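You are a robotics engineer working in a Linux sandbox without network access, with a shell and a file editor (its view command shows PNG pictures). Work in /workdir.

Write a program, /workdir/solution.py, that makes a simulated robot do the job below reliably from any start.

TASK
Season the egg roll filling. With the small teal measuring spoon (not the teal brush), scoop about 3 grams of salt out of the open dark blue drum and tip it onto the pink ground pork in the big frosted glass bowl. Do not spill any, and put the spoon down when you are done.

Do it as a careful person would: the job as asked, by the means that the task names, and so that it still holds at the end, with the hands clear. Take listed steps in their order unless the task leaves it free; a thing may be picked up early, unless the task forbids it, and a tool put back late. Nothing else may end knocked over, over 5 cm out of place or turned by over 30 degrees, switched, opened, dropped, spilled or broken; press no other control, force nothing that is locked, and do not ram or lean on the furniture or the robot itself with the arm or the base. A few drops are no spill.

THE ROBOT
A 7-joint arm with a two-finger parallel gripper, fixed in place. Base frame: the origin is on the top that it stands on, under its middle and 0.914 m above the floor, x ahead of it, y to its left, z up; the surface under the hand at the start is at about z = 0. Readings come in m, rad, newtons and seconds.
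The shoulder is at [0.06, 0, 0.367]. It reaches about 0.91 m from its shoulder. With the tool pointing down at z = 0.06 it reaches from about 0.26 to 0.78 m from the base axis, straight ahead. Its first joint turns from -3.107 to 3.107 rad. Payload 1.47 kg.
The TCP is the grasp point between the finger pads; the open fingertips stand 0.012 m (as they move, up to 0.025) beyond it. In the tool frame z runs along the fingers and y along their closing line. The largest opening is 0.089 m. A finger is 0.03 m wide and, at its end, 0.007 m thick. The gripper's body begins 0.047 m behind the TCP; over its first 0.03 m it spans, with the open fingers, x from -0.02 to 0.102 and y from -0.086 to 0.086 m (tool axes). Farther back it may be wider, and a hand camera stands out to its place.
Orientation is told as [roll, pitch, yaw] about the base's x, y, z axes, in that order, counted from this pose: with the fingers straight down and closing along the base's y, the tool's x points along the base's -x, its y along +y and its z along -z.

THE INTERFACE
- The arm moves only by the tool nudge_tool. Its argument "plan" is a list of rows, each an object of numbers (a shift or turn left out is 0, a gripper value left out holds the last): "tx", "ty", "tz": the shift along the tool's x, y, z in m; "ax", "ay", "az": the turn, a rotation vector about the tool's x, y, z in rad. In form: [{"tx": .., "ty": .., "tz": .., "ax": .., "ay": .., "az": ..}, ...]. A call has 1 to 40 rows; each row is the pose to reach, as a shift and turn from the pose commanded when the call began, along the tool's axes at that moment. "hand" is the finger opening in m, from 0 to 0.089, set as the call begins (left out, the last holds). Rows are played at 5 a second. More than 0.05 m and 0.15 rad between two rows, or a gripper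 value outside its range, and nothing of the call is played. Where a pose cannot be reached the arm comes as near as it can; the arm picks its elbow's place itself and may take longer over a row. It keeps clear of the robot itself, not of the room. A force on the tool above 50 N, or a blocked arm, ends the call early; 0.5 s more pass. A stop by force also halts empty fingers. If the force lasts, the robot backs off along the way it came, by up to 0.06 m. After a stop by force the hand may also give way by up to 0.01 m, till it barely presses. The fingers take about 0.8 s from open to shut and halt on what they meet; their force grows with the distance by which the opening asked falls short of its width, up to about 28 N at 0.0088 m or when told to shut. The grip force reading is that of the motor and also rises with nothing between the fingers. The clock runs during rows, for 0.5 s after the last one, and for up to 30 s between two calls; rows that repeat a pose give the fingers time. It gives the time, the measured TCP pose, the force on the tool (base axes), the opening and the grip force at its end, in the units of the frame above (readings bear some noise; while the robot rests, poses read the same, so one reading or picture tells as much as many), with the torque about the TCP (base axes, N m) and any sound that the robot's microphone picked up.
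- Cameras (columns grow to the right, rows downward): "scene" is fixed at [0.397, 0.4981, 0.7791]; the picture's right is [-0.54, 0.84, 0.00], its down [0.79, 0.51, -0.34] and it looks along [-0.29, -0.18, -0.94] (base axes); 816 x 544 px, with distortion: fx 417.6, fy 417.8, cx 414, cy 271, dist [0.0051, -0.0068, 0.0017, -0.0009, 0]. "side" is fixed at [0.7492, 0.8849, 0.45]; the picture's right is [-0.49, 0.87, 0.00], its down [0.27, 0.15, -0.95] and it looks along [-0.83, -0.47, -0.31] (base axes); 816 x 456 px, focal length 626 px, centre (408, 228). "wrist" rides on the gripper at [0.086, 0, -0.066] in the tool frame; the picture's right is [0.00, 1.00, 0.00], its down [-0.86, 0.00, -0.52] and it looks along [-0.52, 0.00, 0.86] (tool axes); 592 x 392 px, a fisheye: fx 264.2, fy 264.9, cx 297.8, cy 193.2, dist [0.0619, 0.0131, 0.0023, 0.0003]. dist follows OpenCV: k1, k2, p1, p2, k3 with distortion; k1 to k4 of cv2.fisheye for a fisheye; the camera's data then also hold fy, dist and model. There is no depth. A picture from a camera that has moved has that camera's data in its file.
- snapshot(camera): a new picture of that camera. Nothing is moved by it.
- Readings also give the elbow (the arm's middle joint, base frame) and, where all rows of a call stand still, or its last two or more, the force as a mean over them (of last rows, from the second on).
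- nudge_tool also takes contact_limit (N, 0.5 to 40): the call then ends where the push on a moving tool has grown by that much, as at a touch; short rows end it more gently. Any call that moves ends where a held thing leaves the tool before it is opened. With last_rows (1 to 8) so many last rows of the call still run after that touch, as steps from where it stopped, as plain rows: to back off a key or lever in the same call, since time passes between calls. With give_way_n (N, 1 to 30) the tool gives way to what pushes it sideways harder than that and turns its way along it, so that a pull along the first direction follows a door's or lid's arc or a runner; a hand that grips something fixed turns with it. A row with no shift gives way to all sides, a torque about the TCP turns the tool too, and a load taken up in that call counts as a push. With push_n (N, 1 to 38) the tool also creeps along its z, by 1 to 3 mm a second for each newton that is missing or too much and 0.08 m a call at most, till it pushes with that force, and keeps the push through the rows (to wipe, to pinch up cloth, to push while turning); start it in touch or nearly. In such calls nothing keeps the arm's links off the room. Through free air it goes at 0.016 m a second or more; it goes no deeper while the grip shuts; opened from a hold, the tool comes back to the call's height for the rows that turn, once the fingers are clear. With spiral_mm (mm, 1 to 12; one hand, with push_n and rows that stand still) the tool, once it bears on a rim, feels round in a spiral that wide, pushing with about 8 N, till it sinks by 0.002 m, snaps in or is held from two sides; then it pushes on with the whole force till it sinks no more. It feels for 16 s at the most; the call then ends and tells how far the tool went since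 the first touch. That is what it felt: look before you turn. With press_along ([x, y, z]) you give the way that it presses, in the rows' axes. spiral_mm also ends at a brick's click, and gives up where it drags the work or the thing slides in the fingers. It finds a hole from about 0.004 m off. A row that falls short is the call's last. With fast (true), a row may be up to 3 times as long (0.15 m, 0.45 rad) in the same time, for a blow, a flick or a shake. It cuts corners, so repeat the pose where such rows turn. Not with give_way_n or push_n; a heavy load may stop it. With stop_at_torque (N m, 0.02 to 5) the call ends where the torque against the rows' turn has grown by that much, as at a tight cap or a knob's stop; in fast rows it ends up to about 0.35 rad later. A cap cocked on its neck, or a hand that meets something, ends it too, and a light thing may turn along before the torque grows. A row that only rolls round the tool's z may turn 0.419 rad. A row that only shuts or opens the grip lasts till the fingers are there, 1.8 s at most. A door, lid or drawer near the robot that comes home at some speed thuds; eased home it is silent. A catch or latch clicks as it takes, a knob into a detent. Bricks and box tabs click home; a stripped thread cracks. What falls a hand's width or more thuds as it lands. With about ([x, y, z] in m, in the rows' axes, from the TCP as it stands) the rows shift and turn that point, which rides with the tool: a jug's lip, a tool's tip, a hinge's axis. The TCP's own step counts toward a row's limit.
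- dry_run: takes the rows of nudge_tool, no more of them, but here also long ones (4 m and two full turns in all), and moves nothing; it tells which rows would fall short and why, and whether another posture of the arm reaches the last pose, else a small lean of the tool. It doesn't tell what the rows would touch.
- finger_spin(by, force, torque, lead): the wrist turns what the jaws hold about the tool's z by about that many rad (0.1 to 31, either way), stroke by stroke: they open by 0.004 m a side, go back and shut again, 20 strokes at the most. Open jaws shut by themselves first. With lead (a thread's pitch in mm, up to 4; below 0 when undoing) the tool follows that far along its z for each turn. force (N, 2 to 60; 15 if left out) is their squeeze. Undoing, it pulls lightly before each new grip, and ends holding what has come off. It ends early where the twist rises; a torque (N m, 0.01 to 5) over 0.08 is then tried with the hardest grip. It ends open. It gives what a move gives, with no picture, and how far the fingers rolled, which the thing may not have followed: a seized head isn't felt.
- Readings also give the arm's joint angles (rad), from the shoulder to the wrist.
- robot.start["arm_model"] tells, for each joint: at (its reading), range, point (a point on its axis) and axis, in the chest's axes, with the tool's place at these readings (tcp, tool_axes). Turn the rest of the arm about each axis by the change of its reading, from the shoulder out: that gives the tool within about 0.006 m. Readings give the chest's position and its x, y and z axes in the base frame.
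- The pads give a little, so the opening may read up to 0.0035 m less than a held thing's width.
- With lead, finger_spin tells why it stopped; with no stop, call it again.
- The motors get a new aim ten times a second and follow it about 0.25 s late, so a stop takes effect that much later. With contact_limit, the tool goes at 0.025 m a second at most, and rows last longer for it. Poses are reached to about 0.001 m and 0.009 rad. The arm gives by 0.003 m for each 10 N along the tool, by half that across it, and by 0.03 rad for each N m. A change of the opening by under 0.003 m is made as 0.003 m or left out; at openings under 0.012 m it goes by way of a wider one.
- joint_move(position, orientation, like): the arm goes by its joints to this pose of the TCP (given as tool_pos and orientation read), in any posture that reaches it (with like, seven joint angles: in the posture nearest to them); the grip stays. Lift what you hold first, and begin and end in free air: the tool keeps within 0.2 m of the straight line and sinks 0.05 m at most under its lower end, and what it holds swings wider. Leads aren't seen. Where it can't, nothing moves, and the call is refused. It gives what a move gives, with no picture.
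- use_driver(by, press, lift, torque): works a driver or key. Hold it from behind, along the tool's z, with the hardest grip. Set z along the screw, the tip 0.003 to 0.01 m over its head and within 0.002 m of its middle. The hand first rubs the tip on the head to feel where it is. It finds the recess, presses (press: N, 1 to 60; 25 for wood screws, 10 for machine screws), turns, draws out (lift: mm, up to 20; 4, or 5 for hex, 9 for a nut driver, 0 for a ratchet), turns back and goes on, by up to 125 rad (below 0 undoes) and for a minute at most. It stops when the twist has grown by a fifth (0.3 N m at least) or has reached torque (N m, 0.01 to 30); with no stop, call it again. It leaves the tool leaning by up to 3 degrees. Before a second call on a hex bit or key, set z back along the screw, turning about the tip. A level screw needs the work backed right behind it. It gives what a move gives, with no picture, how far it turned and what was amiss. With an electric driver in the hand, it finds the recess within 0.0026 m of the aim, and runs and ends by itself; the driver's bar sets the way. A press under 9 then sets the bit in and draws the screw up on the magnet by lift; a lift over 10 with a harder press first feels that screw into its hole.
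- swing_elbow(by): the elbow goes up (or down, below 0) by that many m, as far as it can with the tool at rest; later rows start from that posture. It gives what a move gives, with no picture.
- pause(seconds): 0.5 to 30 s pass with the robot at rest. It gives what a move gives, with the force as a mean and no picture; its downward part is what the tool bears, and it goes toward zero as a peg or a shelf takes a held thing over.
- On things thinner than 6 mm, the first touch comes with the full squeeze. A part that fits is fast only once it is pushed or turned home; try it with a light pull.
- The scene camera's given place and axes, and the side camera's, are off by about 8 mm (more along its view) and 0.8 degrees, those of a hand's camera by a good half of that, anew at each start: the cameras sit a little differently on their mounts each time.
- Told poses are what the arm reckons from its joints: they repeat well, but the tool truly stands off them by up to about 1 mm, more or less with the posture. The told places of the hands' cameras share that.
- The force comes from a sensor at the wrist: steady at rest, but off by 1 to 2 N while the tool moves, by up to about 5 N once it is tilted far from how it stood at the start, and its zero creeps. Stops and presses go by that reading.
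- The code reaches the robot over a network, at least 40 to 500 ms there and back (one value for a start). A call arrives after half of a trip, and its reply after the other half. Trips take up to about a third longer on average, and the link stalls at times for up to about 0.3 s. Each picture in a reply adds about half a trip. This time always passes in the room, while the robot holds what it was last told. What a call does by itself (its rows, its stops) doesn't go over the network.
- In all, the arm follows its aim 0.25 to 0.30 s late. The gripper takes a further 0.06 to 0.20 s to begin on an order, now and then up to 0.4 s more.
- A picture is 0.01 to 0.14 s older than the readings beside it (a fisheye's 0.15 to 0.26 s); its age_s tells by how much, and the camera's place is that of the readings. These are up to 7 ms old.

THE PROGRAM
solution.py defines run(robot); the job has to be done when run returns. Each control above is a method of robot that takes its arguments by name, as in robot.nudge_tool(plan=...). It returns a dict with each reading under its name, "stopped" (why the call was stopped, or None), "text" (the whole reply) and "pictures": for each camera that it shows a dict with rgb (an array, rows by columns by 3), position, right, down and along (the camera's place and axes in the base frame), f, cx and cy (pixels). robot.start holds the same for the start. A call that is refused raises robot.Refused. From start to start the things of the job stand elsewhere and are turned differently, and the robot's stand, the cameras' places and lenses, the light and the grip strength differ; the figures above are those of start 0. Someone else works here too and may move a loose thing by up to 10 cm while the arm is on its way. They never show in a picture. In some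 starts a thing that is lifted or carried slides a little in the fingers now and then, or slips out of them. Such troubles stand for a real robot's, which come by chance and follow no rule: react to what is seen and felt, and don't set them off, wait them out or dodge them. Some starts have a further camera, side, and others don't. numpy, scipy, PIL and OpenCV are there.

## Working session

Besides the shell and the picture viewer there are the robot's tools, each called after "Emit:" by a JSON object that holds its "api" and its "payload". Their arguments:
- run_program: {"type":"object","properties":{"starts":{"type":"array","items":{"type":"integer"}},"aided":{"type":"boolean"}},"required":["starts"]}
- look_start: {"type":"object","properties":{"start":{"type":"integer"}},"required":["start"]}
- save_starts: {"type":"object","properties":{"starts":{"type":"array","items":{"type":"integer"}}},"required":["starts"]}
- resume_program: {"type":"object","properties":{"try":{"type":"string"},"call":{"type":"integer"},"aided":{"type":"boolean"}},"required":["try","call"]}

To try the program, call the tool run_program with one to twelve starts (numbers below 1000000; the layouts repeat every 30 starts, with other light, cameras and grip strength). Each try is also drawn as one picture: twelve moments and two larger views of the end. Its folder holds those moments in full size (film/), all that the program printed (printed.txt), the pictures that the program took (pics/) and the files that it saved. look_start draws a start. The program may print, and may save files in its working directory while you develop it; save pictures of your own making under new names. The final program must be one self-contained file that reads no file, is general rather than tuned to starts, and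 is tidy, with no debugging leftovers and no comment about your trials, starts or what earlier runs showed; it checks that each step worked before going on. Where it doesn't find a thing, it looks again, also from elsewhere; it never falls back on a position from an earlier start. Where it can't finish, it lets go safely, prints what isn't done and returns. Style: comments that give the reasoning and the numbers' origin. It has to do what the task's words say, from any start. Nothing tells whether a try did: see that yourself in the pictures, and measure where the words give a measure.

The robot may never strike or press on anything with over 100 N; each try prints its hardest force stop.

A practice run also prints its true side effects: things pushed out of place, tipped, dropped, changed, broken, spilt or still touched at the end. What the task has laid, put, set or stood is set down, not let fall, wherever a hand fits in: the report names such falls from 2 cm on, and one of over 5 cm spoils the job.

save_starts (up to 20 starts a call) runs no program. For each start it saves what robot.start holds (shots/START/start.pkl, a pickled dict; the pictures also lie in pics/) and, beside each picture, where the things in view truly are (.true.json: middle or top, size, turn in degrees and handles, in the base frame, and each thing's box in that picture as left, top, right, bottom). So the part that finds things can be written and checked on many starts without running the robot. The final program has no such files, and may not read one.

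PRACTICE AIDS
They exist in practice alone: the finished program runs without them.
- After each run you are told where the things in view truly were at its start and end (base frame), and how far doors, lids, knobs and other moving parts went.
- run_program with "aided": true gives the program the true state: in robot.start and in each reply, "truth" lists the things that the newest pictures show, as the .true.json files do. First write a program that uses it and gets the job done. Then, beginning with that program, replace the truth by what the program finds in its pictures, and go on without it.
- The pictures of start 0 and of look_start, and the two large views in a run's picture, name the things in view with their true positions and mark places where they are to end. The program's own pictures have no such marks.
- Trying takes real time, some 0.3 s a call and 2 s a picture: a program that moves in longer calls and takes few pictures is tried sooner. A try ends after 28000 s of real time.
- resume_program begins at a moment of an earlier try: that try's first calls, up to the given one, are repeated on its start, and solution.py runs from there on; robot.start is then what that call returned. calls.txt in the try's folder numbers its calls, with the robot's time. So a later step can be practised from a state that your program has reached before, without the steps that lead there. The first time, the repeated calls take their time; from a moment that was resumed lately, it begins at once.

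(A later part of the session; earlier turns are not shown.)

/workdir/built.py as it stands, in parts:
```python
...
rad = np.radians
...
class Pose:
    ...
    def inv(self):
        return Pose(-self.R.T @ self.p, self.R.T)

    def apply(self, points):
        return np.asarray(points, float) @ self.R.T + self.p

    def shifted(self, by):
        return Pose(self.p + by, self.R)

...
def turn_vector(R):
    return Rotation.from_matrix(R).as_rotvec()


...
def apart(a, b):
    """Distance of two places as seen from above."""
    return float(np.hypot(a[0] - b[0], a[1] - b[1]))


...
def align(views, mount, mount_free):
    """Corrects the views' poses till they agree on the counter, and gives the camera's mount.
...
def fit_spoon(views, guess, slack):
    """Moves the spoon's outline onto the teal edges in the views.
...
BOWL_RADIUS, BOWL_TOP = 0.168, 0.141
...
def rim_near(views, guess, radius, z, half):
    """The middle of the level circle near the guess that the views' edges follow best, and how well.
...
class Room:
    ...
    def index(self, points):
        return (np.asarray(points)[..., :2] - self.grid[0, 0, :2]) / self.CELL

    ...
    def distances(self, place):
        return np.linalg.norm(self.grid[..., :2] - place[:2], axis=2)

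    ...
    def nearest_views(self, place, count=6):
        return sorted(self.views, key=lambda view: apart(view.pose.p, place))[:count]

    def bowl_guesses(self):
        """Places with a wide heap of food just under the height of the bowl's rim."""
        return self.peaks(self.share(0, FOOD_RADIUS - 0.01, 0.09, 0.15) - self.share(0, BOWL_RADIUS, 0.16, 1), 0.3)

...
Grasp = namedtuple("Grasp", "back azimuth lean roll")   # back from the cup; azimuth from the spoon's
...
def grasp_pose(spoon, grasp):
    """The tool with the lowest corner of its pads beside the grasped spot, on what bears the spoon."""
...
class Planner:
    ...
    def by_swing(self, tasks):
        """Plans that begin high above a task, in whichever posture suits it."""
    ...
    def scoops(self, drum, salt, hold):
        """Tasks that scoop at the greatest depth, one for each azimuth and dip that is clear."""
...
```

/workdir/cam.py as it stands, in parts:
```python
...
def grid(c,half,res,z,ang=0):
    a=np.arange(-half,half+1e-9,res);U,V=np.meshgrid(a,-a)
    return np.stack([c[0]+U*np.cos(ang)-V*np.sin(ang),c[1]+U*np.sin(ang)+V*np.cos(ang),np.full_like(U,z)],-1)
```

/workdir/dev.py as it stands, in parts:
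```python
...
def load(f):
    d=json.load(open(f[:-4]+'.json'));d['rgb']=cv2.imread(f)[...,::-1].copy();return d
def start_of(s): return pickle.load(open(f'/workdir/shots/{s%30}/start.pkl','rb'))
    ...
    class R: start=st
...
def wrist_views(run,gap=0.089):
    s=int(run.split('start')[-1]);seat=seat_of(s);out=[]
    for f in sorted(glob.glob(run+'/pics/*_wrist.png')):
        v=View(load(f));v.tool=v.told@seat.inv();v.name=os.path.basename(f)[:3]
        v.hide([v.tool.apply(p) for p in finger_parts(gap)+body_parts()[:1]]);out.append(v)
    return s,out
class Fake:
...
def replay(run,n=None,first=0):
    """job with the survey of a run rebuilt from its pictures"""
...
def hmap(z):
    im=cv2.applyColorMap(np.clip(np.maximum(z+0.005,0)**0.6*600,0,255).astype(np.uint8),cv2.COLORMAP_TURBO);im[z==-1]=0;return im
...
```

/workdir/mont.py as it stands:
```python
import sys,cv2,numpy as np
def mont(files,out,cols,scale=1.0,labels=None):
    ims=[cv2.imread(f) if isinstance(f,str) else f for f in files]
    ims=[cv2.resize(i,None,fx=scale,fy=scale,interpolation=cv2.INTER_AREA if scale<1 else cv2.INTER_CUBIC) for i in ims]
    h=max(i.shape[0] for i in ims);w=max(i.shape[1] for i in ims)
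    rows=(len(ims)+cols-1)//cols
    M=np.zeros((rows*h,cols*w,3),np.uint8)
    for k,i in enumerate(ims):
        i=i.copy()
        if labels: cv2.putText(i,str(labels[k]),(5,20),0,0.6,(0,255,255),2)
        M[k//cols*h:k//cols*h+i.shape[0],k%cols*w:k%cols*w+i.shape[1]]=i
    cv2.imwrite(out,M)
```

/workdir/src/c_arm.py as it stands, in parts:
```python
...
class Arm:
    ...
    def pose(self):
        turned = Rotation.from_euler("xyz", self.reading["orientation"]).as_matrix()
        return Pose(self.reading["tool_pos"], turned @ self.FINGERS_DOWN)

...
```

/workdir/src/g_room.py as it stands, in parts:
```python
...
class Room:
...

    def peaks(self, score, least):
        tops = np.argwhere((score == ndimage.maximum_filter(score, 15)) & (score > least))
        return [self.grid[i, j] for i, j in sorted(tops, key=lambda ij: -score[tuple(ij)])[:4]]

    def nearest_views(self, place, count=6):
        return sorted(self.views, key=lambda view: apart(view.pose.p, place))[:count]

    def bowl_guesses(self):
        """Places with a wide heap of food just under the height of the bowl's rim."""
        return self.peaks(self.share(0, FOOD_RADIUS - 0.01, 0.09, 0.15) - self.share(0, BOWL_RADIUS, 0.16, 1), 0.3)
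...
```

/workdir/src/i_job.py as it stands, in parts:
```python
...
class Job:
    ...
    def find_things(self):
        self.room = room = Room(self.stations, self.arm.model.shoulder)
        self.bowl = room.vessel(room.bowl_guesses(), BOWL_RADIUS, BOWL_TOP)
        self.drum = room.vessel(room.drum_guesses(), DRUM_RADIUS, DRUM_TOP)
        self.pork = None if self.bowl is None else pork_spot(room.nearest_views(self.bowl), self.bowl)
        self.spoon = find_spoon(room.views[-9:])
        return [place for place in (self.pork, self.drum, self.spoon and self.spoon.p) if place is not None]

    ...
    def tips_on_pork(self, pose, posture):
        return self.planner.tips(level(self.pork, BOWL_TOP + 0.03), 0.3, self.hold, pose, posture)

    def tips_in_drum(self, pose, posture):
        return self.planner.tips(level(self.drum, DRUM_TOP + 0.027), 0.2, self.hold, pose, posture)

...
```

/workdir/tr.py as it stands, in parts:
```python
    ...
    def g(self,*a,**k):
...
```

Emit:
{"api": "run_program", "payload": {"starts": [60,68,74,53]}}

```text
start 60: the program ran to its end; ended at 486 s after 263 calls; force stops 0; side effects: measuring spoon tipped; picture: runs/017_start60/film.png
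truly, at the start (base frame, m): teal measuring spoon middle [0.027, 0.458, 0.003], turned 39.0 degrees; salt drum middle [0.26, 0.46, 0.064], turned 0.0 degrees; frosted glass bowl middle [0.02, 0.676, 0.078], turned 0.0 degrees; teal pastry brush middle [-0.112, 0.391, 0.062], turned 109.0 degrees; brush cup middle [-0.105, 0.375, 0.038], turned 0.0 degrees; egg roll wrapper middle [0.041, 0.26, 0.005], its own corners [[-0.057, 0.177, 0.003], [0.12, 0.161, 0.005], [0.136, 0.339, 0.005], [-0.041, 0.355, 0.004]], 100% lying open; egg roll wrapper middle [0.043, 0.255, 0.004], its own corners [[-0.04, 0.158, 0.004], [0.137, 0.17, 0.004], [0.126, 0.348, 0.004], [-0.052, 0.336, 0.004]], 100% lying open; egg roll wrapper middle [0.038, 0.258, 0.003], its own corners [[-0.056, 0.172, 0.002], [0.121, 0.162, 0.002], [0.132, 0.34, 0.003], [-0.046, 0.35, 0.002]], 100% lying open; egg roll wrapper middle [0.044, 0.259, 0.002], its own corners [[-0.043, 0.165, 0.002], [0.135, 0.171, 0.001], [0.13, 0.349, 0.002], [-0.048, 0.343, 0.002]], 100% lying open; egg roll middle [0.237, 0.27, 0.018], turned 87.0 degrees; cornstarch lid middle [-0.245, 0.247, 0.148], turned 0.0 degrees; egg roll middle [0.282, 0.27, 0.018], turned 90.0 degrees; egg roll middle [0.327, 0.27, 0.018], turned 93.0 degrees; cornstarch canister middle [-0.245, 0.247, 0.076], turned 0.0 degrees; carrot piece middle [-0.149, 0.597, 0.02], turned 100.0 degrees; carrot piece middle [-0.136, 0.624, 0.023], turned 20.0 degrees
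truly, at the end (base frame, m): teal measuring spoon middle [0.069, 0.561, 0.127], turned -98.0 degrees; salt drum middle [0.26, 0.46, 0.064], turned 0.0 degrees; frosted glass bowl middle [0.02, 0.676, 0.078], turned 0.0 degrees
truly, parts that move: kitchen scale tare button slides from 0 (shut) to 2 (open) mm: -0 at the start, -0 to -0 on the way, -0 at the end
59 survey ; 80 begin ; 87 begin (0.17, 'swing', [0.0, 0.0, 0.0, 0.0]); 101 touch_down -0.0; 106 pick True; 135 begin (0.63, 'tr', [-0.019, 0.429, 0.012]); 143 touch_down 0.0015; 148 put_down ; 152 find_spoon_again ; 161 begin (0.4, 'swing', [0.08, 0.0, 0.79, 0.0]); 176 touch_down -0.0013; 182 pick True; 191 begin (0.28, 'tr', [2.09, 0.96]); 192 follow [0.001, 0.0, 0.0]; stroke 0.0020 1.58
stroke 0.0026 2.02
226 check_spoon_in_hand 0.0063; stroke 0.0030 2.58
238 check_spoon_in_hand 0.0097; stroke 0.0032 2.33
249 check_spoon_in_hand 0.0078; stroke 0.0034 2.42
261 check_spoon_in_hand 0.0048; stroke 0.0036 2.66
stroke 0.0038 2.68
stroke 0.0040 2.66
295 check_spoon_in_hand 0.0041; stroke 0.0042 2.62
307 check_spoon_in_hand 0.0076; stroke 0.0044 2.98
314 begin (0.31, 'tr', None); 315 check_spoon_in_hand 0.0037; 315 follow [0.0, 0.0, 0.0]; bowl [0. 0. 0.] 0.5038768889810604 [0.0597408  0.58725265 0.20719004] 3.463675864032141
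331 check_spoon_in_hand 0.0034; 336 turn_over !the spoon slipped out of the fingers; the spoon slipped out of the fingers
486 find_spoon_again !could not find the spoon again; could not find the spoon again

start 68: the program ran to its end; ended at 136 s after 65 calls; force stops 0; side effects: measuring spoon is still touched; picture: runs/017_start68/film.png
truly, at the start (base frame, m): teal measuring spoon middle [0.068, 0.462, 0.003], turned -141.0 degrees; salt drum middle [0.26, 0.46, 0.064], turned 0.0 degrees; frosted glass bowl middle [0.02, 0.676, 0.078], turned 0.0 degrees; teal pastry brush middle [-0.112, 0.391, 0.062], turned 109.0 degrees; carrot piece middle [-0.149, 0.597, 0.02], turned 100.0 degrees; carrot piece middle [-0.136, 0.624, 0.023], turned 20.0 degrees; brush cup middle [-0.105, 0.375, 0.038], turned 0.0 degrees; big fluted bowl middle [-0.297, 0.511, 0.054], turned 0.0 degrees; cornstarch lid middle [-0.245, 0.247, 0.148], turned 0.0 degrees; garlic powder lid middle [-0.24, 0.665, 0.008], turned 0.0 degrees; oyster sauce cap middle [-0.426, 0.25, 0.29], turned 112.0 degrees; cornstarch canister middle [-0.245, 0.247, 0.076], turned 0.0 degrees; cutting board middle [0.028, 0.734, 0.008], turned 8.0 degrees; egg roll wrapper middle [0.041, 0.26, 0.005], its own corners [[-0.057, 0.177, 0.003], [0.12, 0.161, 0.005], [0.136, 0.339, 0.005], [-0.041, 0.355, 0.004]], 100% lying open
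truly, at the end (base frame, m): teal measuring spoon middle [0.069, 0.464, 0.352], turned -141.0 degrees; salt drum middle [0.26, 0.46, 0.064], turned 0.0 degrees; frosted glass bowl middle [0.02, 0.676, 0.078], turned 0.0 degrees; teal pastry brush middle [-0.112, 0.391, 0.062], turned 109.0 degrees; brush cup middle [-0.105, 0.375, 0.038], turned 0.0 degrees; egg roll wrapper middle [0.041, 0.26, 0.005], its own corners [[-0.057, 0.177, 0.003], [0.12, 0.161, 0.005], [0.136, 0.339, 0.005], [-0.041, 0.355, 0.004]], 100% lying open; cornstarch lid middle [-0.245, 0.247, 0.148], turned 0.0 degrees; egg roll wrapper middle [0.043, 0.255, 0.004], its own corners [[-0.04, 0.158, 0.004], [0.137, 0.17, 0.004], [0.126, 0.348, 0.004], [-0.052, 0.336, 0.004]], 100% lying open; egg roll wrapper middle [0.044, 0.259, 0.002], its own corners [[-0.043, 0.165, 0.002], [0.135, 0.171, 0.001], [0.13, 0.349, 0.002], [-0.048, 0.343, 0.002]], 100% lying open; carrot piece middle [-0.136, 0.624, 0.023], turned 20.0 degrees; carrot piece middle [-0.149, 0.597, 0.02], turned 100.0 degrees; egg roll middle [0.237, 0.27, 0.018], turned 87.0 degrees
54 survey ; 81 begin (0.12, 'swing', [0.08, 0.0, 0.52, 0.0]); 96 touch_down -0.0011; 101 pick True; 116 begin ; found no way to scoop

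start 74: the program ran to its end; ended at 272 s after 106 calls; force stops 0; side effects: none; picture: runs/017_start74/film.png
truly, at the start (base frame, m): teal measuring spoon middle [0.688, -0.136, 0.003], turned 137.0 degrees; salt drum middle [0.863, -0.212, 0.064], turned -45.0 degrees; frosted glass bowl middle [0.846, 0.111, 0.078], turned -45.0 degrees; cornstarch lid middle [0.355, -0.006, 0.148], turned -45.0 degrees; cornstarch canister middle [0.355, -0.006, 0.076], turned -45.0 degrees; egg roll wrapper middle [0.566, -0.198, 0.005], its own corners [[0.438, -0.188, 0.003], [0.553, -0.324, 0.005], [0.69, -0.21, 0.005], [0.575, -0.073, 0.004]], 100% lying open; egg roll wrapper middle [0.564, -0.204, 0.004], its own corners [[0.438, -0.213, 0.004], [0.571, -0.33, 0.004], [0.689, -0.196, 0.004], [0.554, -0.079, 0.004]], 100% lying open; egg roll wrapper middle [0.563, -0.198, 0.003], its own corners [[0.435, -0.192, 0.002], [0.554, -0.324, 0.002], [0.687, -0.206, 0.003], [0.568, -0.073, 0.002]], 100% lying open; egg roll wrapper middle [0.564, -0.201, 0.001], its own corners [[0.436, -0.199, 0.001], [0.56, -0.327, 0.001], [0.689, -0.204, 0.001], [0.565, -0.076, 0.001]], 100% lying open; egg roll wrapper middle [0.568, -0.202, 0.002], its own corners [[0.44, -0.206, 0.002], [0.57, -0.328, 0.001], [0.693, -0.198, 0.002], [0.562, -0.076, 0.002]], 100% lying open; teal pastry brush middle [0.551, 0.002, 0.062], turned 64.0 degrees; brush cup middle [0.544, -0.014, 0.038], turned -45.0 degrees; oyster sauce cap middle [0.229, 0.125, 0.29], turned 67.0 degrees; oyster sauce bottle middle [0.229, 0.125, 0.147], turned 67.0 degrees
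truly, at the end (base frame, m): teal measuring spoon middle [0.688, -0.136, 0.003], turned 137.0 degrees; salt drum middle [0.863, -0.212, 0.064], turned -45.0 degrees; frosted glass bowl middle [0.846, 0.111, 0.078], turned -45.0 degrees; deep fryer heat dial middle [-0.249, 0.705, 0.09], turned to 270.0 degrees (shut 270.0, open 0.0); tongs middle [-0.077, 0.566, 0.015], turned 45.0 degrees; fryer basket middle [-0.224, 0.823, 0.153], turned -45.0 degrees; gas stove knob middle [0.007, 0.41, 0.045], turned to 0.0 degrees (shut 0.0, open 165.0); deep fryer middle [-0.177, 0.87, 0.1], turned -45.0 degrees; gas can cover middle [0.123, 0.537, 0.087], turned to -0.0 degrees (shut 0.0, open 100.0)
truly, parts that move: gas can cover turns from 0 (shut) to 100 (open) degrees: -0 at the start, -0 to -0 on the way, -0 at the end; gas stove knob turns from 0 (shut) to 165 (open) degrees: 0 at the start, 0 to 0 on the way, 0 at the end; deep fryer heat dial turns from 270 (shut) to 0 (open) degrees: 270 at the start, 270 to 270 on the way, 270 at the end
257 survey !could not find the pork; could not find the pork

start 53: the program ran to its end; ended at 449 s after 185 calls; force stops 0; side effects: oyster sauce tipped; starch canister was pushed out of place; oyster sauce was pushed out of place; picture: runs/017_start53/film.png
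truly, at the start (base frame, m): teal measuring spoon middle [0.226, 0.071, 0.003], turned 160.0 degrees; salt drum middle [0.46, -0.31, 0.064], turned -90.0 degrees; frosted glass bowl middle [0.676, -0.07, 0.078], turned -90.0 degrees; cornstarch lid middle [0.247, 0.195, 0.148], turned -90.0 degrees; oyster sauce cap middle [0.25, 0.376, 0.29], turned 22.0 degrees; teal pastry brush middle [0.391, 0.062, 0.062], turned 19.0 degrees; cornstarch canister middle [0.247, 0.195, 0.076], turned -90.0 degrees; brush cup middle [0.375, 0.055, 0.038], turned -90.0 degrees; oyster sauce bottle middle [0.25, 0.376, 0.147], turned 22.0 degrees; big fluted bowl middle [0.511, 0.247, 0.054], turned -90.0 degrees; carrot piece middle [0.624, 0.086, 0.023], turned -70.0 degrees; egg roll wrapper middle [0.26, -0.091, 0.005], its own corners [[0.177, 0.007, 0.003], [0.161, -0.17, 0.005], [0.339, -0.187, 0.005], [0.355, -0.009, 0.004]], 100% lying open; egg roll wrapper middle [0.258, -0.089, 0.003], its own corners [[0.172, 0.006, 0.002], [0.162, -0.171, 0.002], [0.34, -0.182, 0.003], [0.35, -0.004, 0.002]], 100% lying open; egg roll wrapper middle [0.255, -0.093, 0.004], its own corners [[0.158, -0.01, 0.004], [0.17, -0.187, 0.004], [0.348, -0.176, 0.004], [0.336, 0.002, 0.004]], 100% lying open; egg roll wrapper middle [0.257, -0.091, 0.001], its own corners [[0.168, 0.001, 0.001], [0.164, -0.178, 0.001], [0.343, -0.182, 0.001], [0.346, -0.003, 0.001]], 100% lying open; egg roll wrapper middle [0.259, -0.094, 0.002], its own corners [[0.165, -0.007, 0.002], [0.171, -0.185, 0.001], [0.349, -0.18, 0.002], [0.343, -0.002, 0.002]], 100% lying open
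truly, at the end (base frame, m): teal measuring spoon middle [0.042, 0.437, 0.003], turned 44.0 degrees; salt drum middle [0.46, -0.31, 0.064], turned -90.0 degrees; frosted glass bowl middle [0.676, -0.07, 0.078], turned -90.0 degrees; cornstarch lid middle [0.212, 0.148, 0.148], turned -100.0 degrees
truly, parts that move: gas can cover turns from 0 (shut) to 100 (open) degrees: -0 at the start, -0 to -0 on the way, -0 at the end; gas stove knob turns from 0 (shut) to 165 (open) degrees: 0 at the start, 0 to 0 on the way, 0 at the end
80 survey ; 103 begin ; 108 begin (-0.09, 'swing', [0.0, 3.14, 0.35, 0.0]); 122 touch_down 0.0001; 128 pick True; 159 begin (0.32, 'tr', [0.01, 0.392, 0.012]); 167 touch_down 0.0013; 172 put_down ; 177 find_spoon_again ; 186 begin (0.43, 'swing', [0.08, 0.0, 0.79, 0.0]); 201 touch_down -0.0011; 206 pick True; 228 begin (0.35, 'tr', [0.79, 0.96]); 229 check_spoon_in_hand 0.0173; 229 follow [0.0, -0.001, 0.0]; 236 begin (0.39, 'tr', [1.05, 0.96]); 238 check_spoon_in_hand 0.0027; 238 follow [0.001, 0.0, 0.0]; 249 check_spoon_in_hand 0.0021; stroke 0.0020 2.08
stroke 0.0023 2.39
272 check_spoon_in_hand 0.0045; stroke 0.0025 2.48
stroke 0.0027 3.52
287 begin (0.33, 'tr', None); 305 check_spoon_in_hand 0.0072; 305 turn_over ; 310 begin (0.4, 'tr', [1.05, 0.96]); 312 follow [0.0, 0.0, 0.0]; stroke 0.0007 0.11
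335 check_spoon_in_hand 0.0033; stroke 0.0022 0.13
stroke 0.0037 0.55
358 check_spoon_in_hand 0.0088; stroke 0.0049 0.63
stroke 0.0061 1.12
stroke 0.0070 2.18
stroke 0.0072 3.06
401 begin (0.32, 'tr', None); 402 check_spoon_in_hand 0.0029; 402 follow [-0.0015, 0.0, 0.0]; bowl [-0.0015  0.      0.    ] 0.40139983111159283 [ 0.58045221 -0.13515345  0.20563369] 3.205432351021202
419 check_spoon_in_hand 0.0057; 419 turn_over ; 429 begin (0.39, 'swing', [0.003, 0.398, 0.012]); 437 touch_down 0.0011; 442 put_down ; 447 find_spoon_again ; About 3.1 g of salt are on the pork, and the spoon is put down.
```

View /workdir/runs/017_start53/film.png

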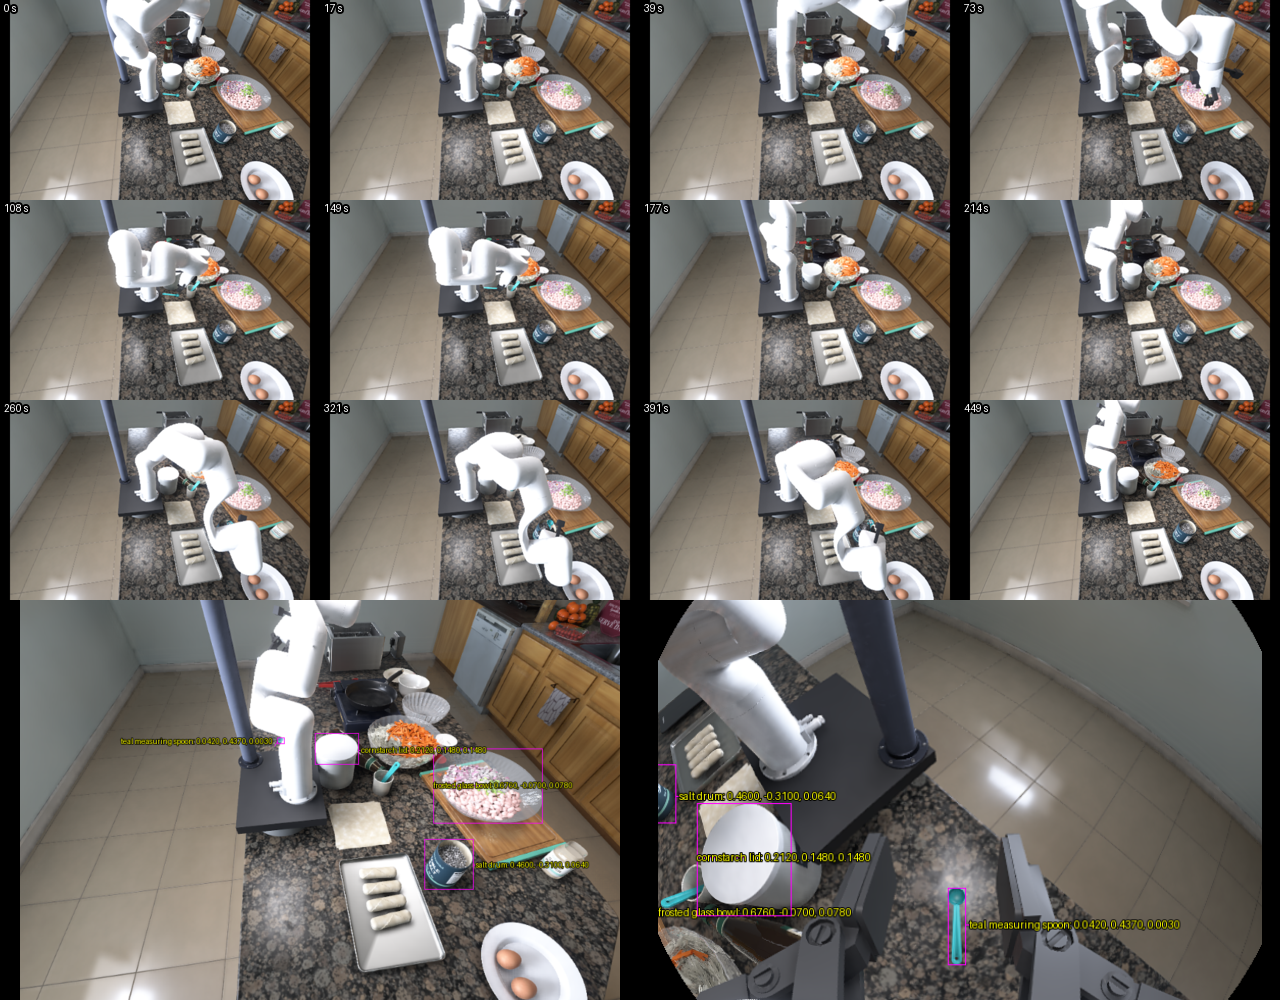

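```bash
cd /workdir; ls runs/017_start53/film; awk '{printf "%s:%s:%s ", $1,$2,substr($4,1,5)}' runs/017_start53/calls.txt | head -c 2500
```

```text
00_0s.png
01_17s.png
02_39s.png
03_73s.png
04_108s.png
05_149s.png
06_177s.png
07_214s.png
08_260s.png
09_321s.png
10_391s.png
11_449s.png
1:0.9:nudge 2:5.2:joint 3:6.3:pause 4:6.5:snaps 5:7.7:nudge 6:8.8:pause 7:9.0:snaps 8:10.2:nudge 9:11.3:pause 10:11.5:snaps 11:17.3:joint 12:18.5:pause 13:18.7:snaps 14:20.6:nudge 15:21.8:pause 16:22.0:snaps 17:23.3:nudge 18:24.5:pause 19:24.6:snaps 20:33.1:joint 21:34.3:pause 22:34.5:snaps 23:36.5:nudge 24:37.6:pause 25:37.8:snaps 26:39.0:nudge 27:40.1:pause 28:40.3:snaps 29:51.4:joint 30:52.6:pause 31:52.7:snaps 32:54.1:nudge 33:55.3:pause 34:55.4:snaps 35:56.6:nudge 36:57.8:pause 37:57.9:snaps 38:73.1:joint 39:74.2:pause 40:74.4:snaps 41:75.7:nudge 42:76.9:pause 43:77.1:snaps 44:78.5:nudge 45:79.7:pause 46:79.8:snaps 47:102.7:nudge 48:106.0:joint 49:106.2:dry_r 50:108.1:nudge 51:109.3:pause 52:109.4:snaps 53:111.2:nudge 54:116.8:nudge 55:118.0:pause 56:118.1:snaps 57:119.1:nudge 58:120.4:nudge 59:122.5:nudge 60:123.4:nudge 61:125.5:nudge 62:128.4:nudge 63:149.0:dry_r 64:158.0:nudge 65:158.9:nudge 66:164.0:nudge 67:165.3:nudge 68:167.4:nudge 69:169.5:nudge 70:172.3:nudge 71:174.2:nudge 72:175.3:pause 73:175.5:snaps 74:177.3:nudge 75:179.5:nudge 76:184.2:joint 77:184.4:dry_r 78:186.3:nudge 79:187.4:pause 80:187.6:snaps 81:189.8:nudge 82:194.7:nudge 83:195.8:pause 84:196.0:snaps 85:197.0:nudge 86:198.3:nudge 87:200.7:nudge 88:201.6:nudge 89:203.7:nudge 90:206.4:nudge 91:207.5:pause 92:207.7:snaps 93:213.8:dry_r 94:222.5:nudge 95:228.0:nudge 96:229.1:pause 97:229.3:snaps 98:233.8:dry_r 99:236.3:nudge 100:237.5:pause 101:237.6:snaps 102:246.5:nudge 103:247.8:nudge 104:248.9:pause 105:249.1:snaps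 106:257.9:nudge 107:259.2:nudge 108:260.4:pause 109:260.6:snaps 110:269.4:nudge 111:270.7:nudge 112:271.8:pause 113:272.0:snaps 114:280.8:nudge 115:282.1:nudge 116:283.3:pause 117:283.4:snaps 118:284.9:dry_r 119:285.1:dry_r 120:286.6:nudge 121:295.3:nudge 122:297.2:nudge 123:304.1:nudge 124:305.2:pause 125:305.4:snaps 126:308.9:dry_r 127:310.4:nudge 128:311.6:pause 129:311.8:snaps 130:320.6:nudge 131:321.9:nudge 132:323.1:pause 133:323.3:snaps 134:332.2:nudge 135:333.5:nudge 136:334.6:pause 137:334.8:snaps 138:343.7:nudge 139:345.0:nudge 140:346.1:pause 141:346.3:snaps 142:355.2:nudge 143:356.7:nudge 144:357.8:pause 145:358.0:snaps 146:366.9:nudge 147:368.9:nudge 148:370.0:pause 149:370.2:snaps 150:379.1:nudge 151:380.8:nudge 152:382.0:pause 153:382.1:snaps 154:391.1:nudge 155:392.8:nudge 156:393.9:pause 157:394.1:snaps 158:396.8:dry_r 159:397.0:dry_r 160:400.7:nudge 161:401.9:pause 162:402.0:snaps 163:410.2:nudge 164:412.1:nudge 165:417.6:nudge 166:418.8:pause 167:4
```

```bash
cd /workdir && cat > t2.py <<'EOF'
from dev import *
job=replay('runs/017_start53');R=job.room
c=np.rint(R.index(np.array([0.25,0.15,0]))).astype(int)
z=R.heights[c[0]-90:c[0]+90,c[1]-90:c[1]+90]
im=cv2.resize(hmap(z)[::-1,::-1],None,fx=4,fy=4,interpolation=0)
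print(R.heights[R.distances(np.array([.25,.376]))<.05].max(),[v.pose.p.round(2) for v in R.views[::3]])
V=[v.rgb[...,::-1] for v in R.views[::3]]
mont(V,'v/b.png',2,0.6)
b=cv2.imread('v/b.png');H=max(720,b.shape[0]);M=np.zeros((H,720+b.shape[1],3),np.uint8);M[:720,:720]=im;M[:b.shape[0],720:]=b
cv2.imwrite('v/a.png',M)
EOF
python t2.py
```

```text
Traceback (most recent call last):
  File "/workdir/t2.py", line 2, in <module>
    job=replay('runs/017_start53');R=job.room
  File "/workdir/dev.py", line 41, in replay
    job.find_things();job.salt=job.room.salt_level(job.drum);job.room.take_out(job.spoon);job.settle();return job
                                                                                          ~~~~~~~~~~^^
  File "/workdir/built.py", line 1120, in settle
    self.room.settle(self.bowl, self.drum, (self.bowl + self.drum + self.spoon.p) / 3)
                                            ~~~~~~~~~~^~~~~~~~~~~
TypeError: unsupported operand type(s) for +: 'NoneType' and 'float'
```

View /workdir/v/a.png

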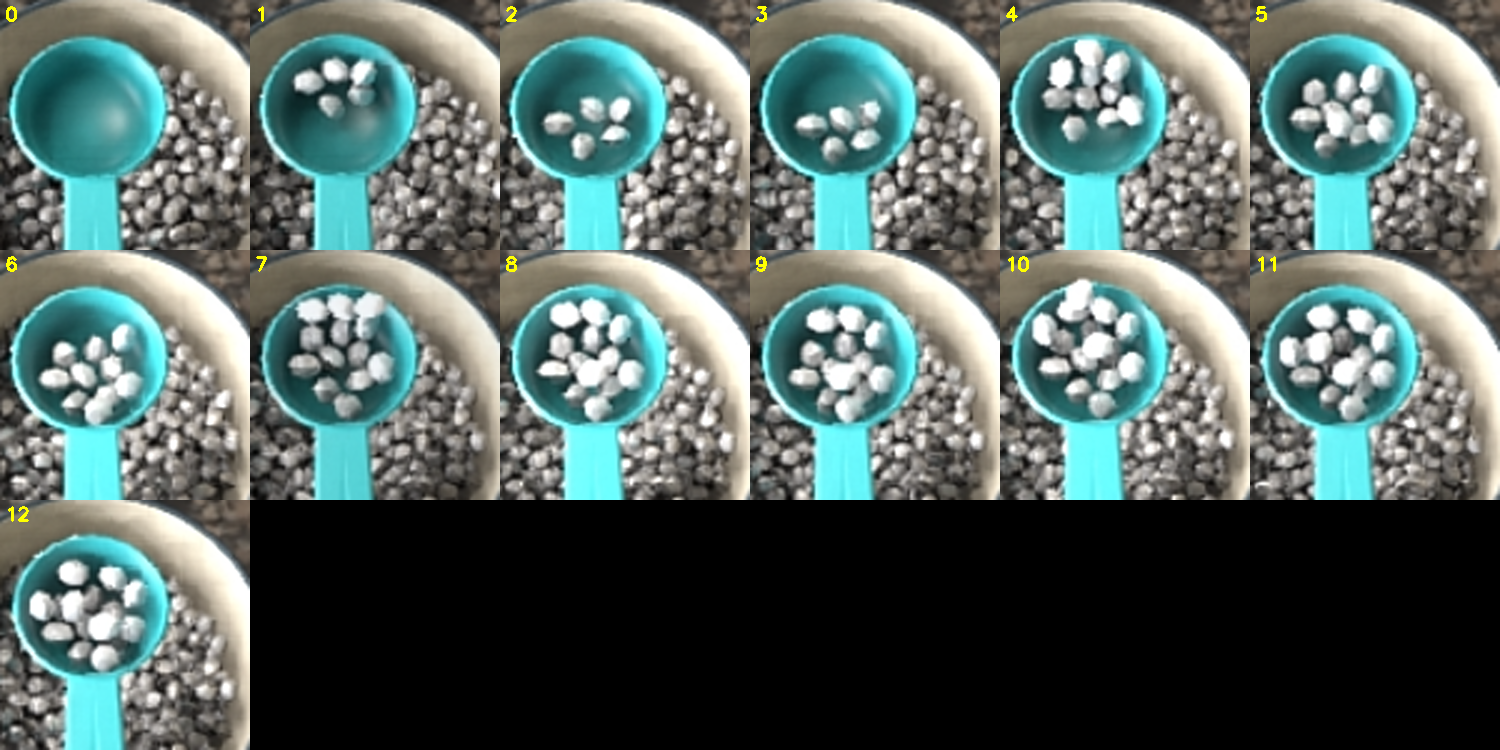

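```bash
cd /workdir && ls runs/017_start53/pics | head -40 | tr '\n' ' '; ls runs/017_start53/pics | wc -l; grep -c snapshot runs/017_start53/calls.txt; for s in 60 68 74; do ls runs/017_start$s/pics/*wrist.png | wc -l; grep -c snapshot runs/017_start$s/calls.txt; done; python - <<'EOF'
from dev import *
st,m=pickle.load(open('v/J017_start53_0.pkl','rb'))
print(len(st),m.p,[[v.name for v in s] for s in st])
print([[v.told.p.round(2) for v in s] for s in st])
EOF
```

```text
000_scene.json 000_scene.png 000_side.json 000_side.png 000_wrist.json 000_wrist.png 005_wrist.json 005_wrist.png 008_wrist.json 008_wrist.png 012_wrist.json 012_wrist.png 016_wrist.json 016_wrist.png 019_wrist.json 019_wrist.png 023_wrist.json 023_wrist.png 027_wrist.json 027_wrist.png 030_wrist.json 030_wrist.png 034_wrist.json 034_wrist.png 038_wrist.json 038_wrist.png 041_wrist.json 041_wrist.png 045_wrist.json 045_wrist.png 049_wrist.json 049_wrist.png 052_wrist.json 052_wrist.png 056_wrist.json 056_wrist.png 064_wrist.json 064_wrist.png 069_wrist.json 069_wrist.png 84
39
72
71
16
15
34
33
5 [0.0084 0.0024 0.0096] [['005', '008', '012'], ['016', '019', '023'], ['027', '030', '034'], ['038', '041', '045'], ['049', '052', '056']]
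[[array([0.42, 0.16, 0.47]), array([0.36, 0.2 , 0.47]), array([0.36, 0.13, 0.47])], [array([0.47, 0.56, 0.47]), array([0.43, 0.51, 0.47]), array([0.5 , 0.5 , 0.47])], [array([0.76, 0.03, 0.47]), array([0.7 , 0.06, 0.47]), array([ 0.7 , -0.01,  0.47])], [array([ 0.65, -0.14,  0.47]), array([ 0.63, -0.08,  0.47]), array([ 0.59, -0.13,  0.47])], [array([ 0.5 , -0.32,  0.47]), array([ 0.44, -0.27,  0.47]), array([ 0.43, -0.34,  0.47])]]
```

```bash
cd /workdir && cat > t2.py <<'EOF'
from dev import *
job=Job(Fake(start_of(53)));st,m=pickle.load(open('v/J017_start53_0.pkl','rb'))
for k in range(1,6):
    job.stations=st[:k]
    for v in st[k-1]: v.pose=v.told@job.mount
    job.mount=align([v for s in st[:k] for v in s],job.mount,True)
    job.find_things();R=job.room
    print(k,job.mount.p,job.bowl,job.pork,job.drum,[(g[:2].round(2),round(rim_near(R.nearest_views(g),g,BOWL_RADIUS,BOWL_TOP,.062)[1],2)) for g in R.bowl_guesses()])
c=np.rint(R.index(np.array([0.35,0.15,0]))).astype(int)
z=R.heights[c[0]-100:c[0]+100,c[1]-100:c[1]+100]
im=cv2.resize(hmap(z)[::-1,::-1],None,fx=3.6,fy=3.6,interpolation=0)
print(R.heights[R.distances(np.array([.25,.376]))<.05].max())
V=[v.rgb[...,::-1] for v in R.views[::3]]
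mont(V,'v/b.png',2,0.6)
b=cv2.imread('v/b.png');H=max(720,b.shape[0]);M=np.zeros((H,720+b.shape[1],3),np.uint8);M[:720,:720]=im;M[:b.shape[0],720:]=b
cv2.imwrite('v/a.png',M)
EOF
python t2.py
```

```text
1 [ 0.     -0.0011  0.0037] None None None [(array([0.43, 0.55]), np.float64(0.22)), (array([0.45, 0.27]), np.float64(0.14))]
2 [0.0077 0.001  0.0088] None None None [(array([0.43, 0.56]), np.float64(0.27)), (array([0.43, 0.56]), np.float64(0.27)), (array([0.43, 0.57]), np.float64(0.27)), (array([0.43, 0.57]), np.float64(0.27))]
3 [0.0083 0.0026 0.0094] [ 0.6739 -0.0686  0.    ] [ 0.6244 -0.1157  0.115 ] None [(array([0.45, 0.56]), np.float64(0.26)), (array([ 0.71, -0.06]), np.float64(0.59)), (array([0.44, 0.25]), np.float64(0.17)), (array([0.48, 0.3 ]), np.float64(0.17))]
4 [0.0085 0.0024 0.0094] None None [ 0.4579 -0.3091  0.    ] [(array([0.43, 0.55]), np.float64(0.27)), (array([0.43, 0.56]), np.float64(0.27)), (array([0.43, 0.56]), np.float64(0.27)), (array([0.43, 0.57]), np.float64(0.27))]
5 [0.0085 0.0025 0.0097] [ 0.6724 -0.0691  0.    ] [ 0.6242 -0.1171  0.115 ] [ 0.4569 -0.3091  0.    ] [(array([0.44, 0.57]), np.float64(0.27)), (array([0.44, 0.58]), np.float64(0.27)), (array([0.44, 0.56]), np.float64(0.27)), (array([ 0.66, -0.11]), np.float64(0.61))]
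0.25093105
```

View /workdir/v/a.png

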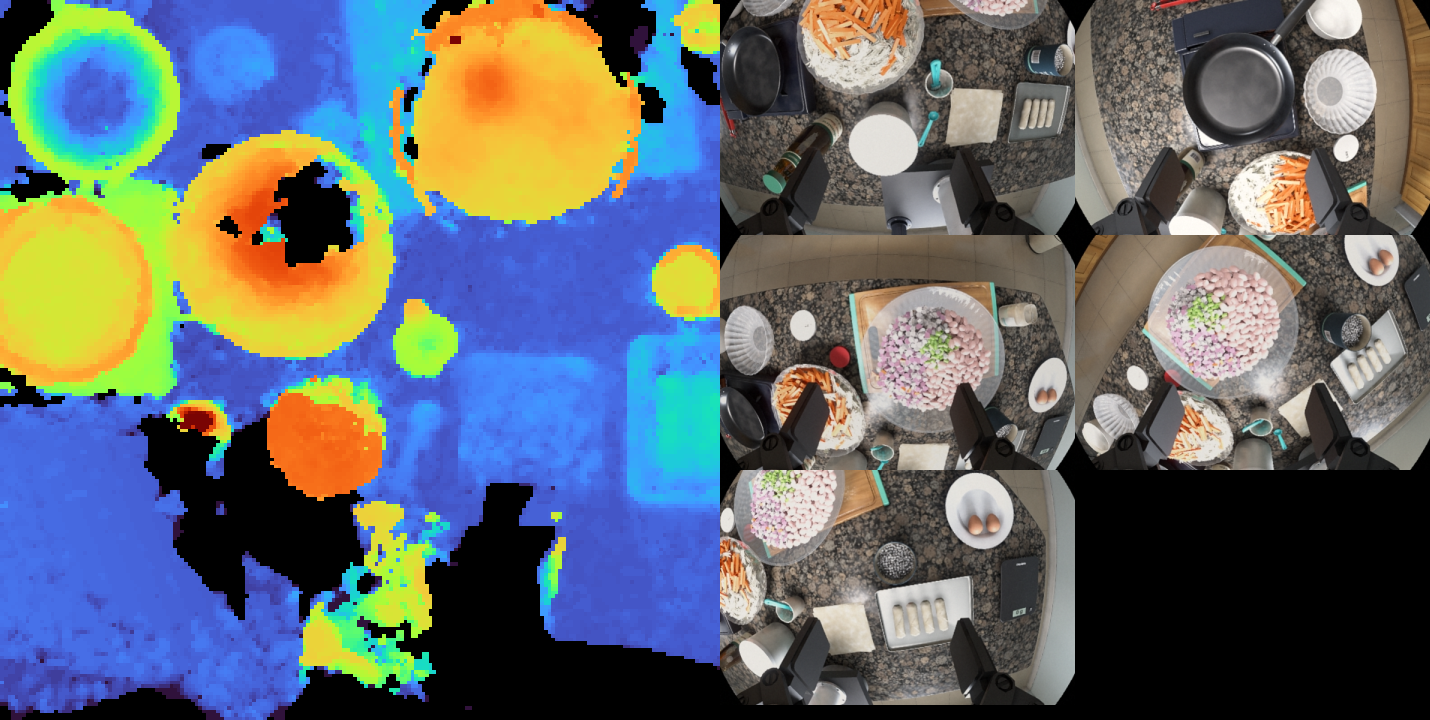

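```bash
cd /workdir && cat > hv.py <<'EOF'
import sys,glob,cv2,numpy as np
from mont import mont
run=glob.glob('runs/'+sys.argv[1]+'*')[0];a=int(sys.argv[2]);b=int(sys.argv[3])
F=sorted(glob.glob(run+'/pics/*_wrist.png'))[a:b]
mont([cv2.imread(f)[40:392,238:358] for f in F],'v/a.png',min(12,len(F)) if len(F)<=24 else 16,1.0 if len(F)<=24 else .8,list(range(a,b)))
EOF
python hv.py 017_start60 16 34
```

```text
(no output)
```

View /workdir/v/a.png

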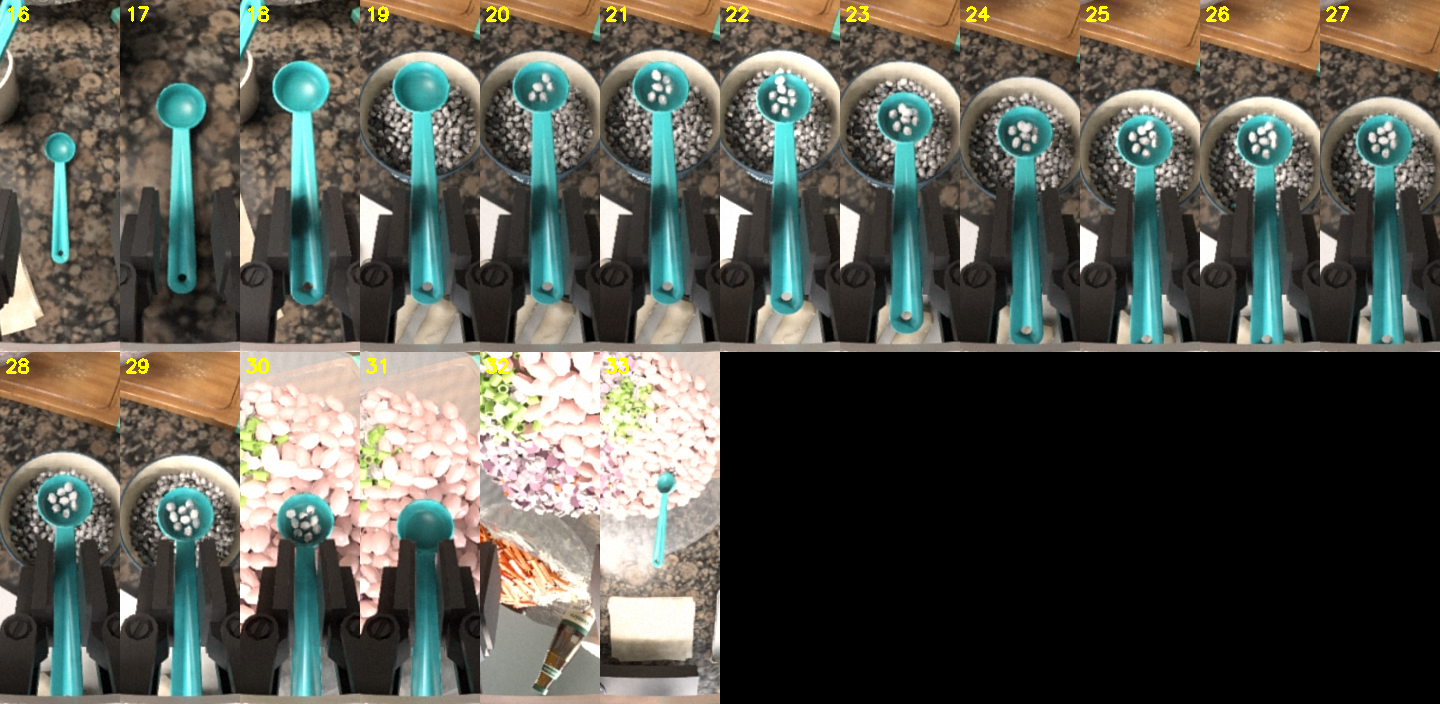

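```bash
cd /workdir && python - <<'EOF'
p='src/g_room.py';s=open(p).read()
old=s[s.index("    def peaks(self"):s.index("    def nearest_views")]
new='''    def peaks(self, score, least):
        """The places of the best scores, at least 0.1 m apart."""
        places = []
        while score.max() > least and len(places) < 5:
            places.append(self.grid[np.unravel_index(score.argmax(), score.shape)])
            score = np.where(self.distances(places[-1]) < 0.1, 0, score)
        return places

'''
s=s.replace(old,new);open(p,'w').write(s)
EOF
cat > t2.py <<'EOF'
from dev import *
for run,a,b in (('runs/017_start60',18,32),('runs/017_start53',21,38)):
    job=replay(run,n=5);s,V=wrist_views(run,0.015)
    calls=[l.split() for l in open(run+'/calls.txt')];T=[0]+[c[1] for c in calls if c[-1]=='snapshot']
    hold=grasp_pose(job.spoon,Grasp(.075,0,rad(45),0)).inv()@job.spoon;h0=hold
    print(run,job.mount.p)
    for k in range(a,b):
        v=V[k];v.pose=v.told@job.mount;g=v.tool@hold
        p,sh=max((fit_spoon([v],g.shifted(d*g.R[:,0]),np.array([.01,.003,.01,.03,.2,.03])) for d in (0,-.012)),key=lambda f:f[1][0])
        hold=v.tool.inv()@p;d=h0.inv()@hold
        print(k,T[k],sh.round(2),'pad in spoon',(hold.inv().apply([-.013,0,.024])*1e3).round(1),'turn',np.degrees(turn_vector(d.R)).round(1))
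EOF
python t2.py
```

```text
runs/017_start60 [-0.0026 -0.0001 -0.0023]
18 183.0 [1.] pad in spoon [-72.8   1.9  -2. ] turn [0.4 0.  1.6]
19 192.0 [1.] pad in spoon [-72.9   1.6  -0.7] turn [ 0.9 -0.3  1.2]
20 203.5 [1.] pad in spoon [-73.    1.6  -1.4] turn [1.1 0.2 1.3]
21 214.9 [1.] pad in spoon [-73.    1.6  -1.1] turn [ 1.5 -0.1  1.3]
22 226.4 [1.] pad in spoon [-67.8   2.   -1. ] turn [1.3 2.5 0.4]
23 237.8 [0.96] pad in spoon [-57.6   2.   -0.2] turn [1.1 4.6 0. ]
24 249.4 [1.] pad in spoon [-50.    2.    4.2] turn [ 0.8  3.2 -0. ]
25 261.0 [0.98] pad in spoon [-44.8   2.1  -1.8] turn [0.8 9.1 0.3]
26 272.5 [1.] pad in spoon [-45.2   2.4   0. ] turn [1.1 8.2 0.7]
27 284.1 [0.98] pad in spoon [-45.3   2.3   1.6] turn [1.1 6.7 0.8]
28 295.6 [1.] pad in spoon [-40.7   2.3   3.6] turn [1.2 5.  0.4]
29 307.3 [0.95] pad in spoon [-33.4   2.2   2.8] turn [1.2 6.8 0.1]
30 315.1 [0.73] pad in spoon [-30.3   2.6   3.5] turn [1.3 8.2 0.7]
31 331.2 [0.66] pad in spoon [-24.9   2.7   9.1] turn [ 1.3 -3.4  0.7]
runs/017_start53 [0.0084 0.0024 0.0096]
21 207.7 [0.92] pad in spoon [-75.2   0.2  -5.7] turn [0.4 0.7 1.9]
22 229.3 [0.96] pad in spoon [-64.2  -0.2  -1.7] turn [-0.5  7.3 -0.4]
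23 237.6 [1.] pad in spoon [-64.8  -0.2  -1.5] turn [-0.6  8.1 -0.4]
24 249.1 [1.] pad in spoon [-62.2  -0.3  -2. ] turn [-0.5  8.8 -0.4]
25 260.6 [1.] pad in spoon [-62.3  -0.3  -1.9] turn [-0.3  9.  -0.4]
26 272.0 [1.] pad in spoon [-57.6  -0.4  -3.5] turn [-0.2 10.7 -0.5]
27 283.4 [0.98] pad in spoon [-57.3  -0.4  -4.4] turn [ 0.2 11.5 -0.4]
28 305.4 [1.] pad in spoon [-50.6  -0.6  -1.9] turn [ 0.4  9.9 -0.7]
29 311.8 [0.98] pad in spoon [-50.5  -0.6  -1.7] turn [ 0.4  9.9 -0.6]
30 323.3 [0.98] pad in spoon [-50.5  -0.6  -1.5] turn [ 0.4  9.7 -0.6]
31 334.8 [0.93] pad in spoon [-46.7  -0.8  -4.3] turn [ 0.7 12.3 -0.9]
32 346.3 [0.96] pad in spoon [-46.8  -0.8  -2.7] turn [ 0.5 11.  -0.8]
33 358.0 [0.92] pad in spoon [-38.   -0.8   1.3] turn [ 0.4  8.2 -1.1]
34 370.2 [0.8] pad in spoon [-38.   -0.8   1.1] turn [ 0.4  8.3 -1.1]
35 382.1 [0.8] pad in spoon [-37.8  -0.8   1.4] turn [ 0.2  7.9 -1.1]
36 394.1 [0.8] pad in spoon [-37.8  -0.9   1.5] turn [ 0.   7.8 -1. ]
37 402.0 [0.8] pad in spoon [-38.4  -0.9   2.2] turn [-0.5  9.6 -1.1]
```

```bash
cd /workdir
tail -22 runs/017_start68/calls.txt | tr '\n' ';'; echo; awk '{printf "%s:%s:%s ", $1,$2,substr($4,1,5)}' runs/017_start60/calls.txt | cut -c 560-900; cat > t2.py <<'EOF'
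from dev import *
try:
    job=replay('runs/017_start74',n=5);print(job.bowl,job.pork,job.drum,job.spoon.p)
except Exception as e: print(e)
st,m=pickle.load(open('v/J017_start74_0.pkl','rb'));print([s[0].pose.p.round(2) for s in st])
job=replay('runs/017_start68');P=job.planner
job.hold=grasp_pose(job.spoon,Grasp(.075,0,rad(30),0)).inv()@job.spoon
pl=P.by_swing(P.scoops(job.drum,job.salt,job.hold))
for p in pl[:8]: print(round(p.merit,2),np.degrees(p.task.note),p.posture.round(2),len(job.tips_on_pork(p.task.poses[-1],p.end)),len(job.tips_in_drum(p.task.poses[-1],p.end)))
EOF
python t2.py
```

```text
35 52.5 s nudge_tool;36 53.5 s pause;37 53.6 s snapshot;38 74.9 s nudge_tool;39 79.3 s joint_move;40 79.4 s dry_run;41 81.4 s nudge_tool;42 82.4 s pause;43 82.5 s snapshot;44 84.6 s nudge_tool;45 90.1 s nudge_tool;46 91.2 s pause;47 91.2 s snapshot;48 92.2 s nudge_tool;49 93.6 s nudge_tool;50 95.9 s nudge_tool;51 96.7 s nudge_tool;52 98.7 s nudge_tool;53 101.3 s nudge_tool;54 102.4 s pause;55 102.4 s snapshot;56 115.7 s nudge_tool;
2:88.0:pause 43:88.2:snaps 44:90.0:nudge 45:94.8:nudge 46:96.0:pause 47:96.1:snaps 48:97.2:nudge 49:98.7:nudge 50:100.8:nudge 51:101.7:nudge 52:103.8:nudge 53:106.5:nudge 54:130.6:dry_r 55:134.7:nudge 56:139.5:nudge 57:140.8:nudge 58:142.8:nudge 59:144.8:nudge 60:147.6:nudge 61:149.3:nudge 62:150.4:pause 63:150.6:snaps 64:152.4:nudge 65:15
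unsupported operand type(s) for +: 'NoneType' and 'float'
[array([ 0.42, -0.25,  0.46]), array([ 0.74, -0.16,  0.46]), array([ 0.45, -0.05,  0.46]), array([ 0.26, -0.34,  0.46]), array([ 0.45, -0.57,  0.46])]
0.38 [330.  55.] [ 1.47  0.28  0.03  1.56 -0.4   1.52  2.08] 14 12
0.38 [345.  55.] [ 1.35  0.12  0.17  1.78 -0.46  1.38  1.9 ] 14 13
0.38 [165.  55.] [ 0.69  0.28  0.17  1.57  0.36  1.5  -2.08] 15 16
0.38 [150.  55.] [ 0.8   0.12  0.02  1.79  0.45  1.36 -1.92] 18 18
0.38 [315.  55.] [ 1.48  0.44 -0.04  1.32 -0.33  1.67  2.24] 16 13
0.38 [315.  55.] [ 1.44  0.44  0.01  1.32 -0.35  1.68  2.25] 16 12
0.38 [180.  55.] [ 0.61  0.45  0.36  1.33  0.21  1.64 -2.2 ] 13 13
0.38 [ 0. 55.] [ 1.25 -0.04  0.25  1.98 -0.47  1.21  1.67] 15 15
```

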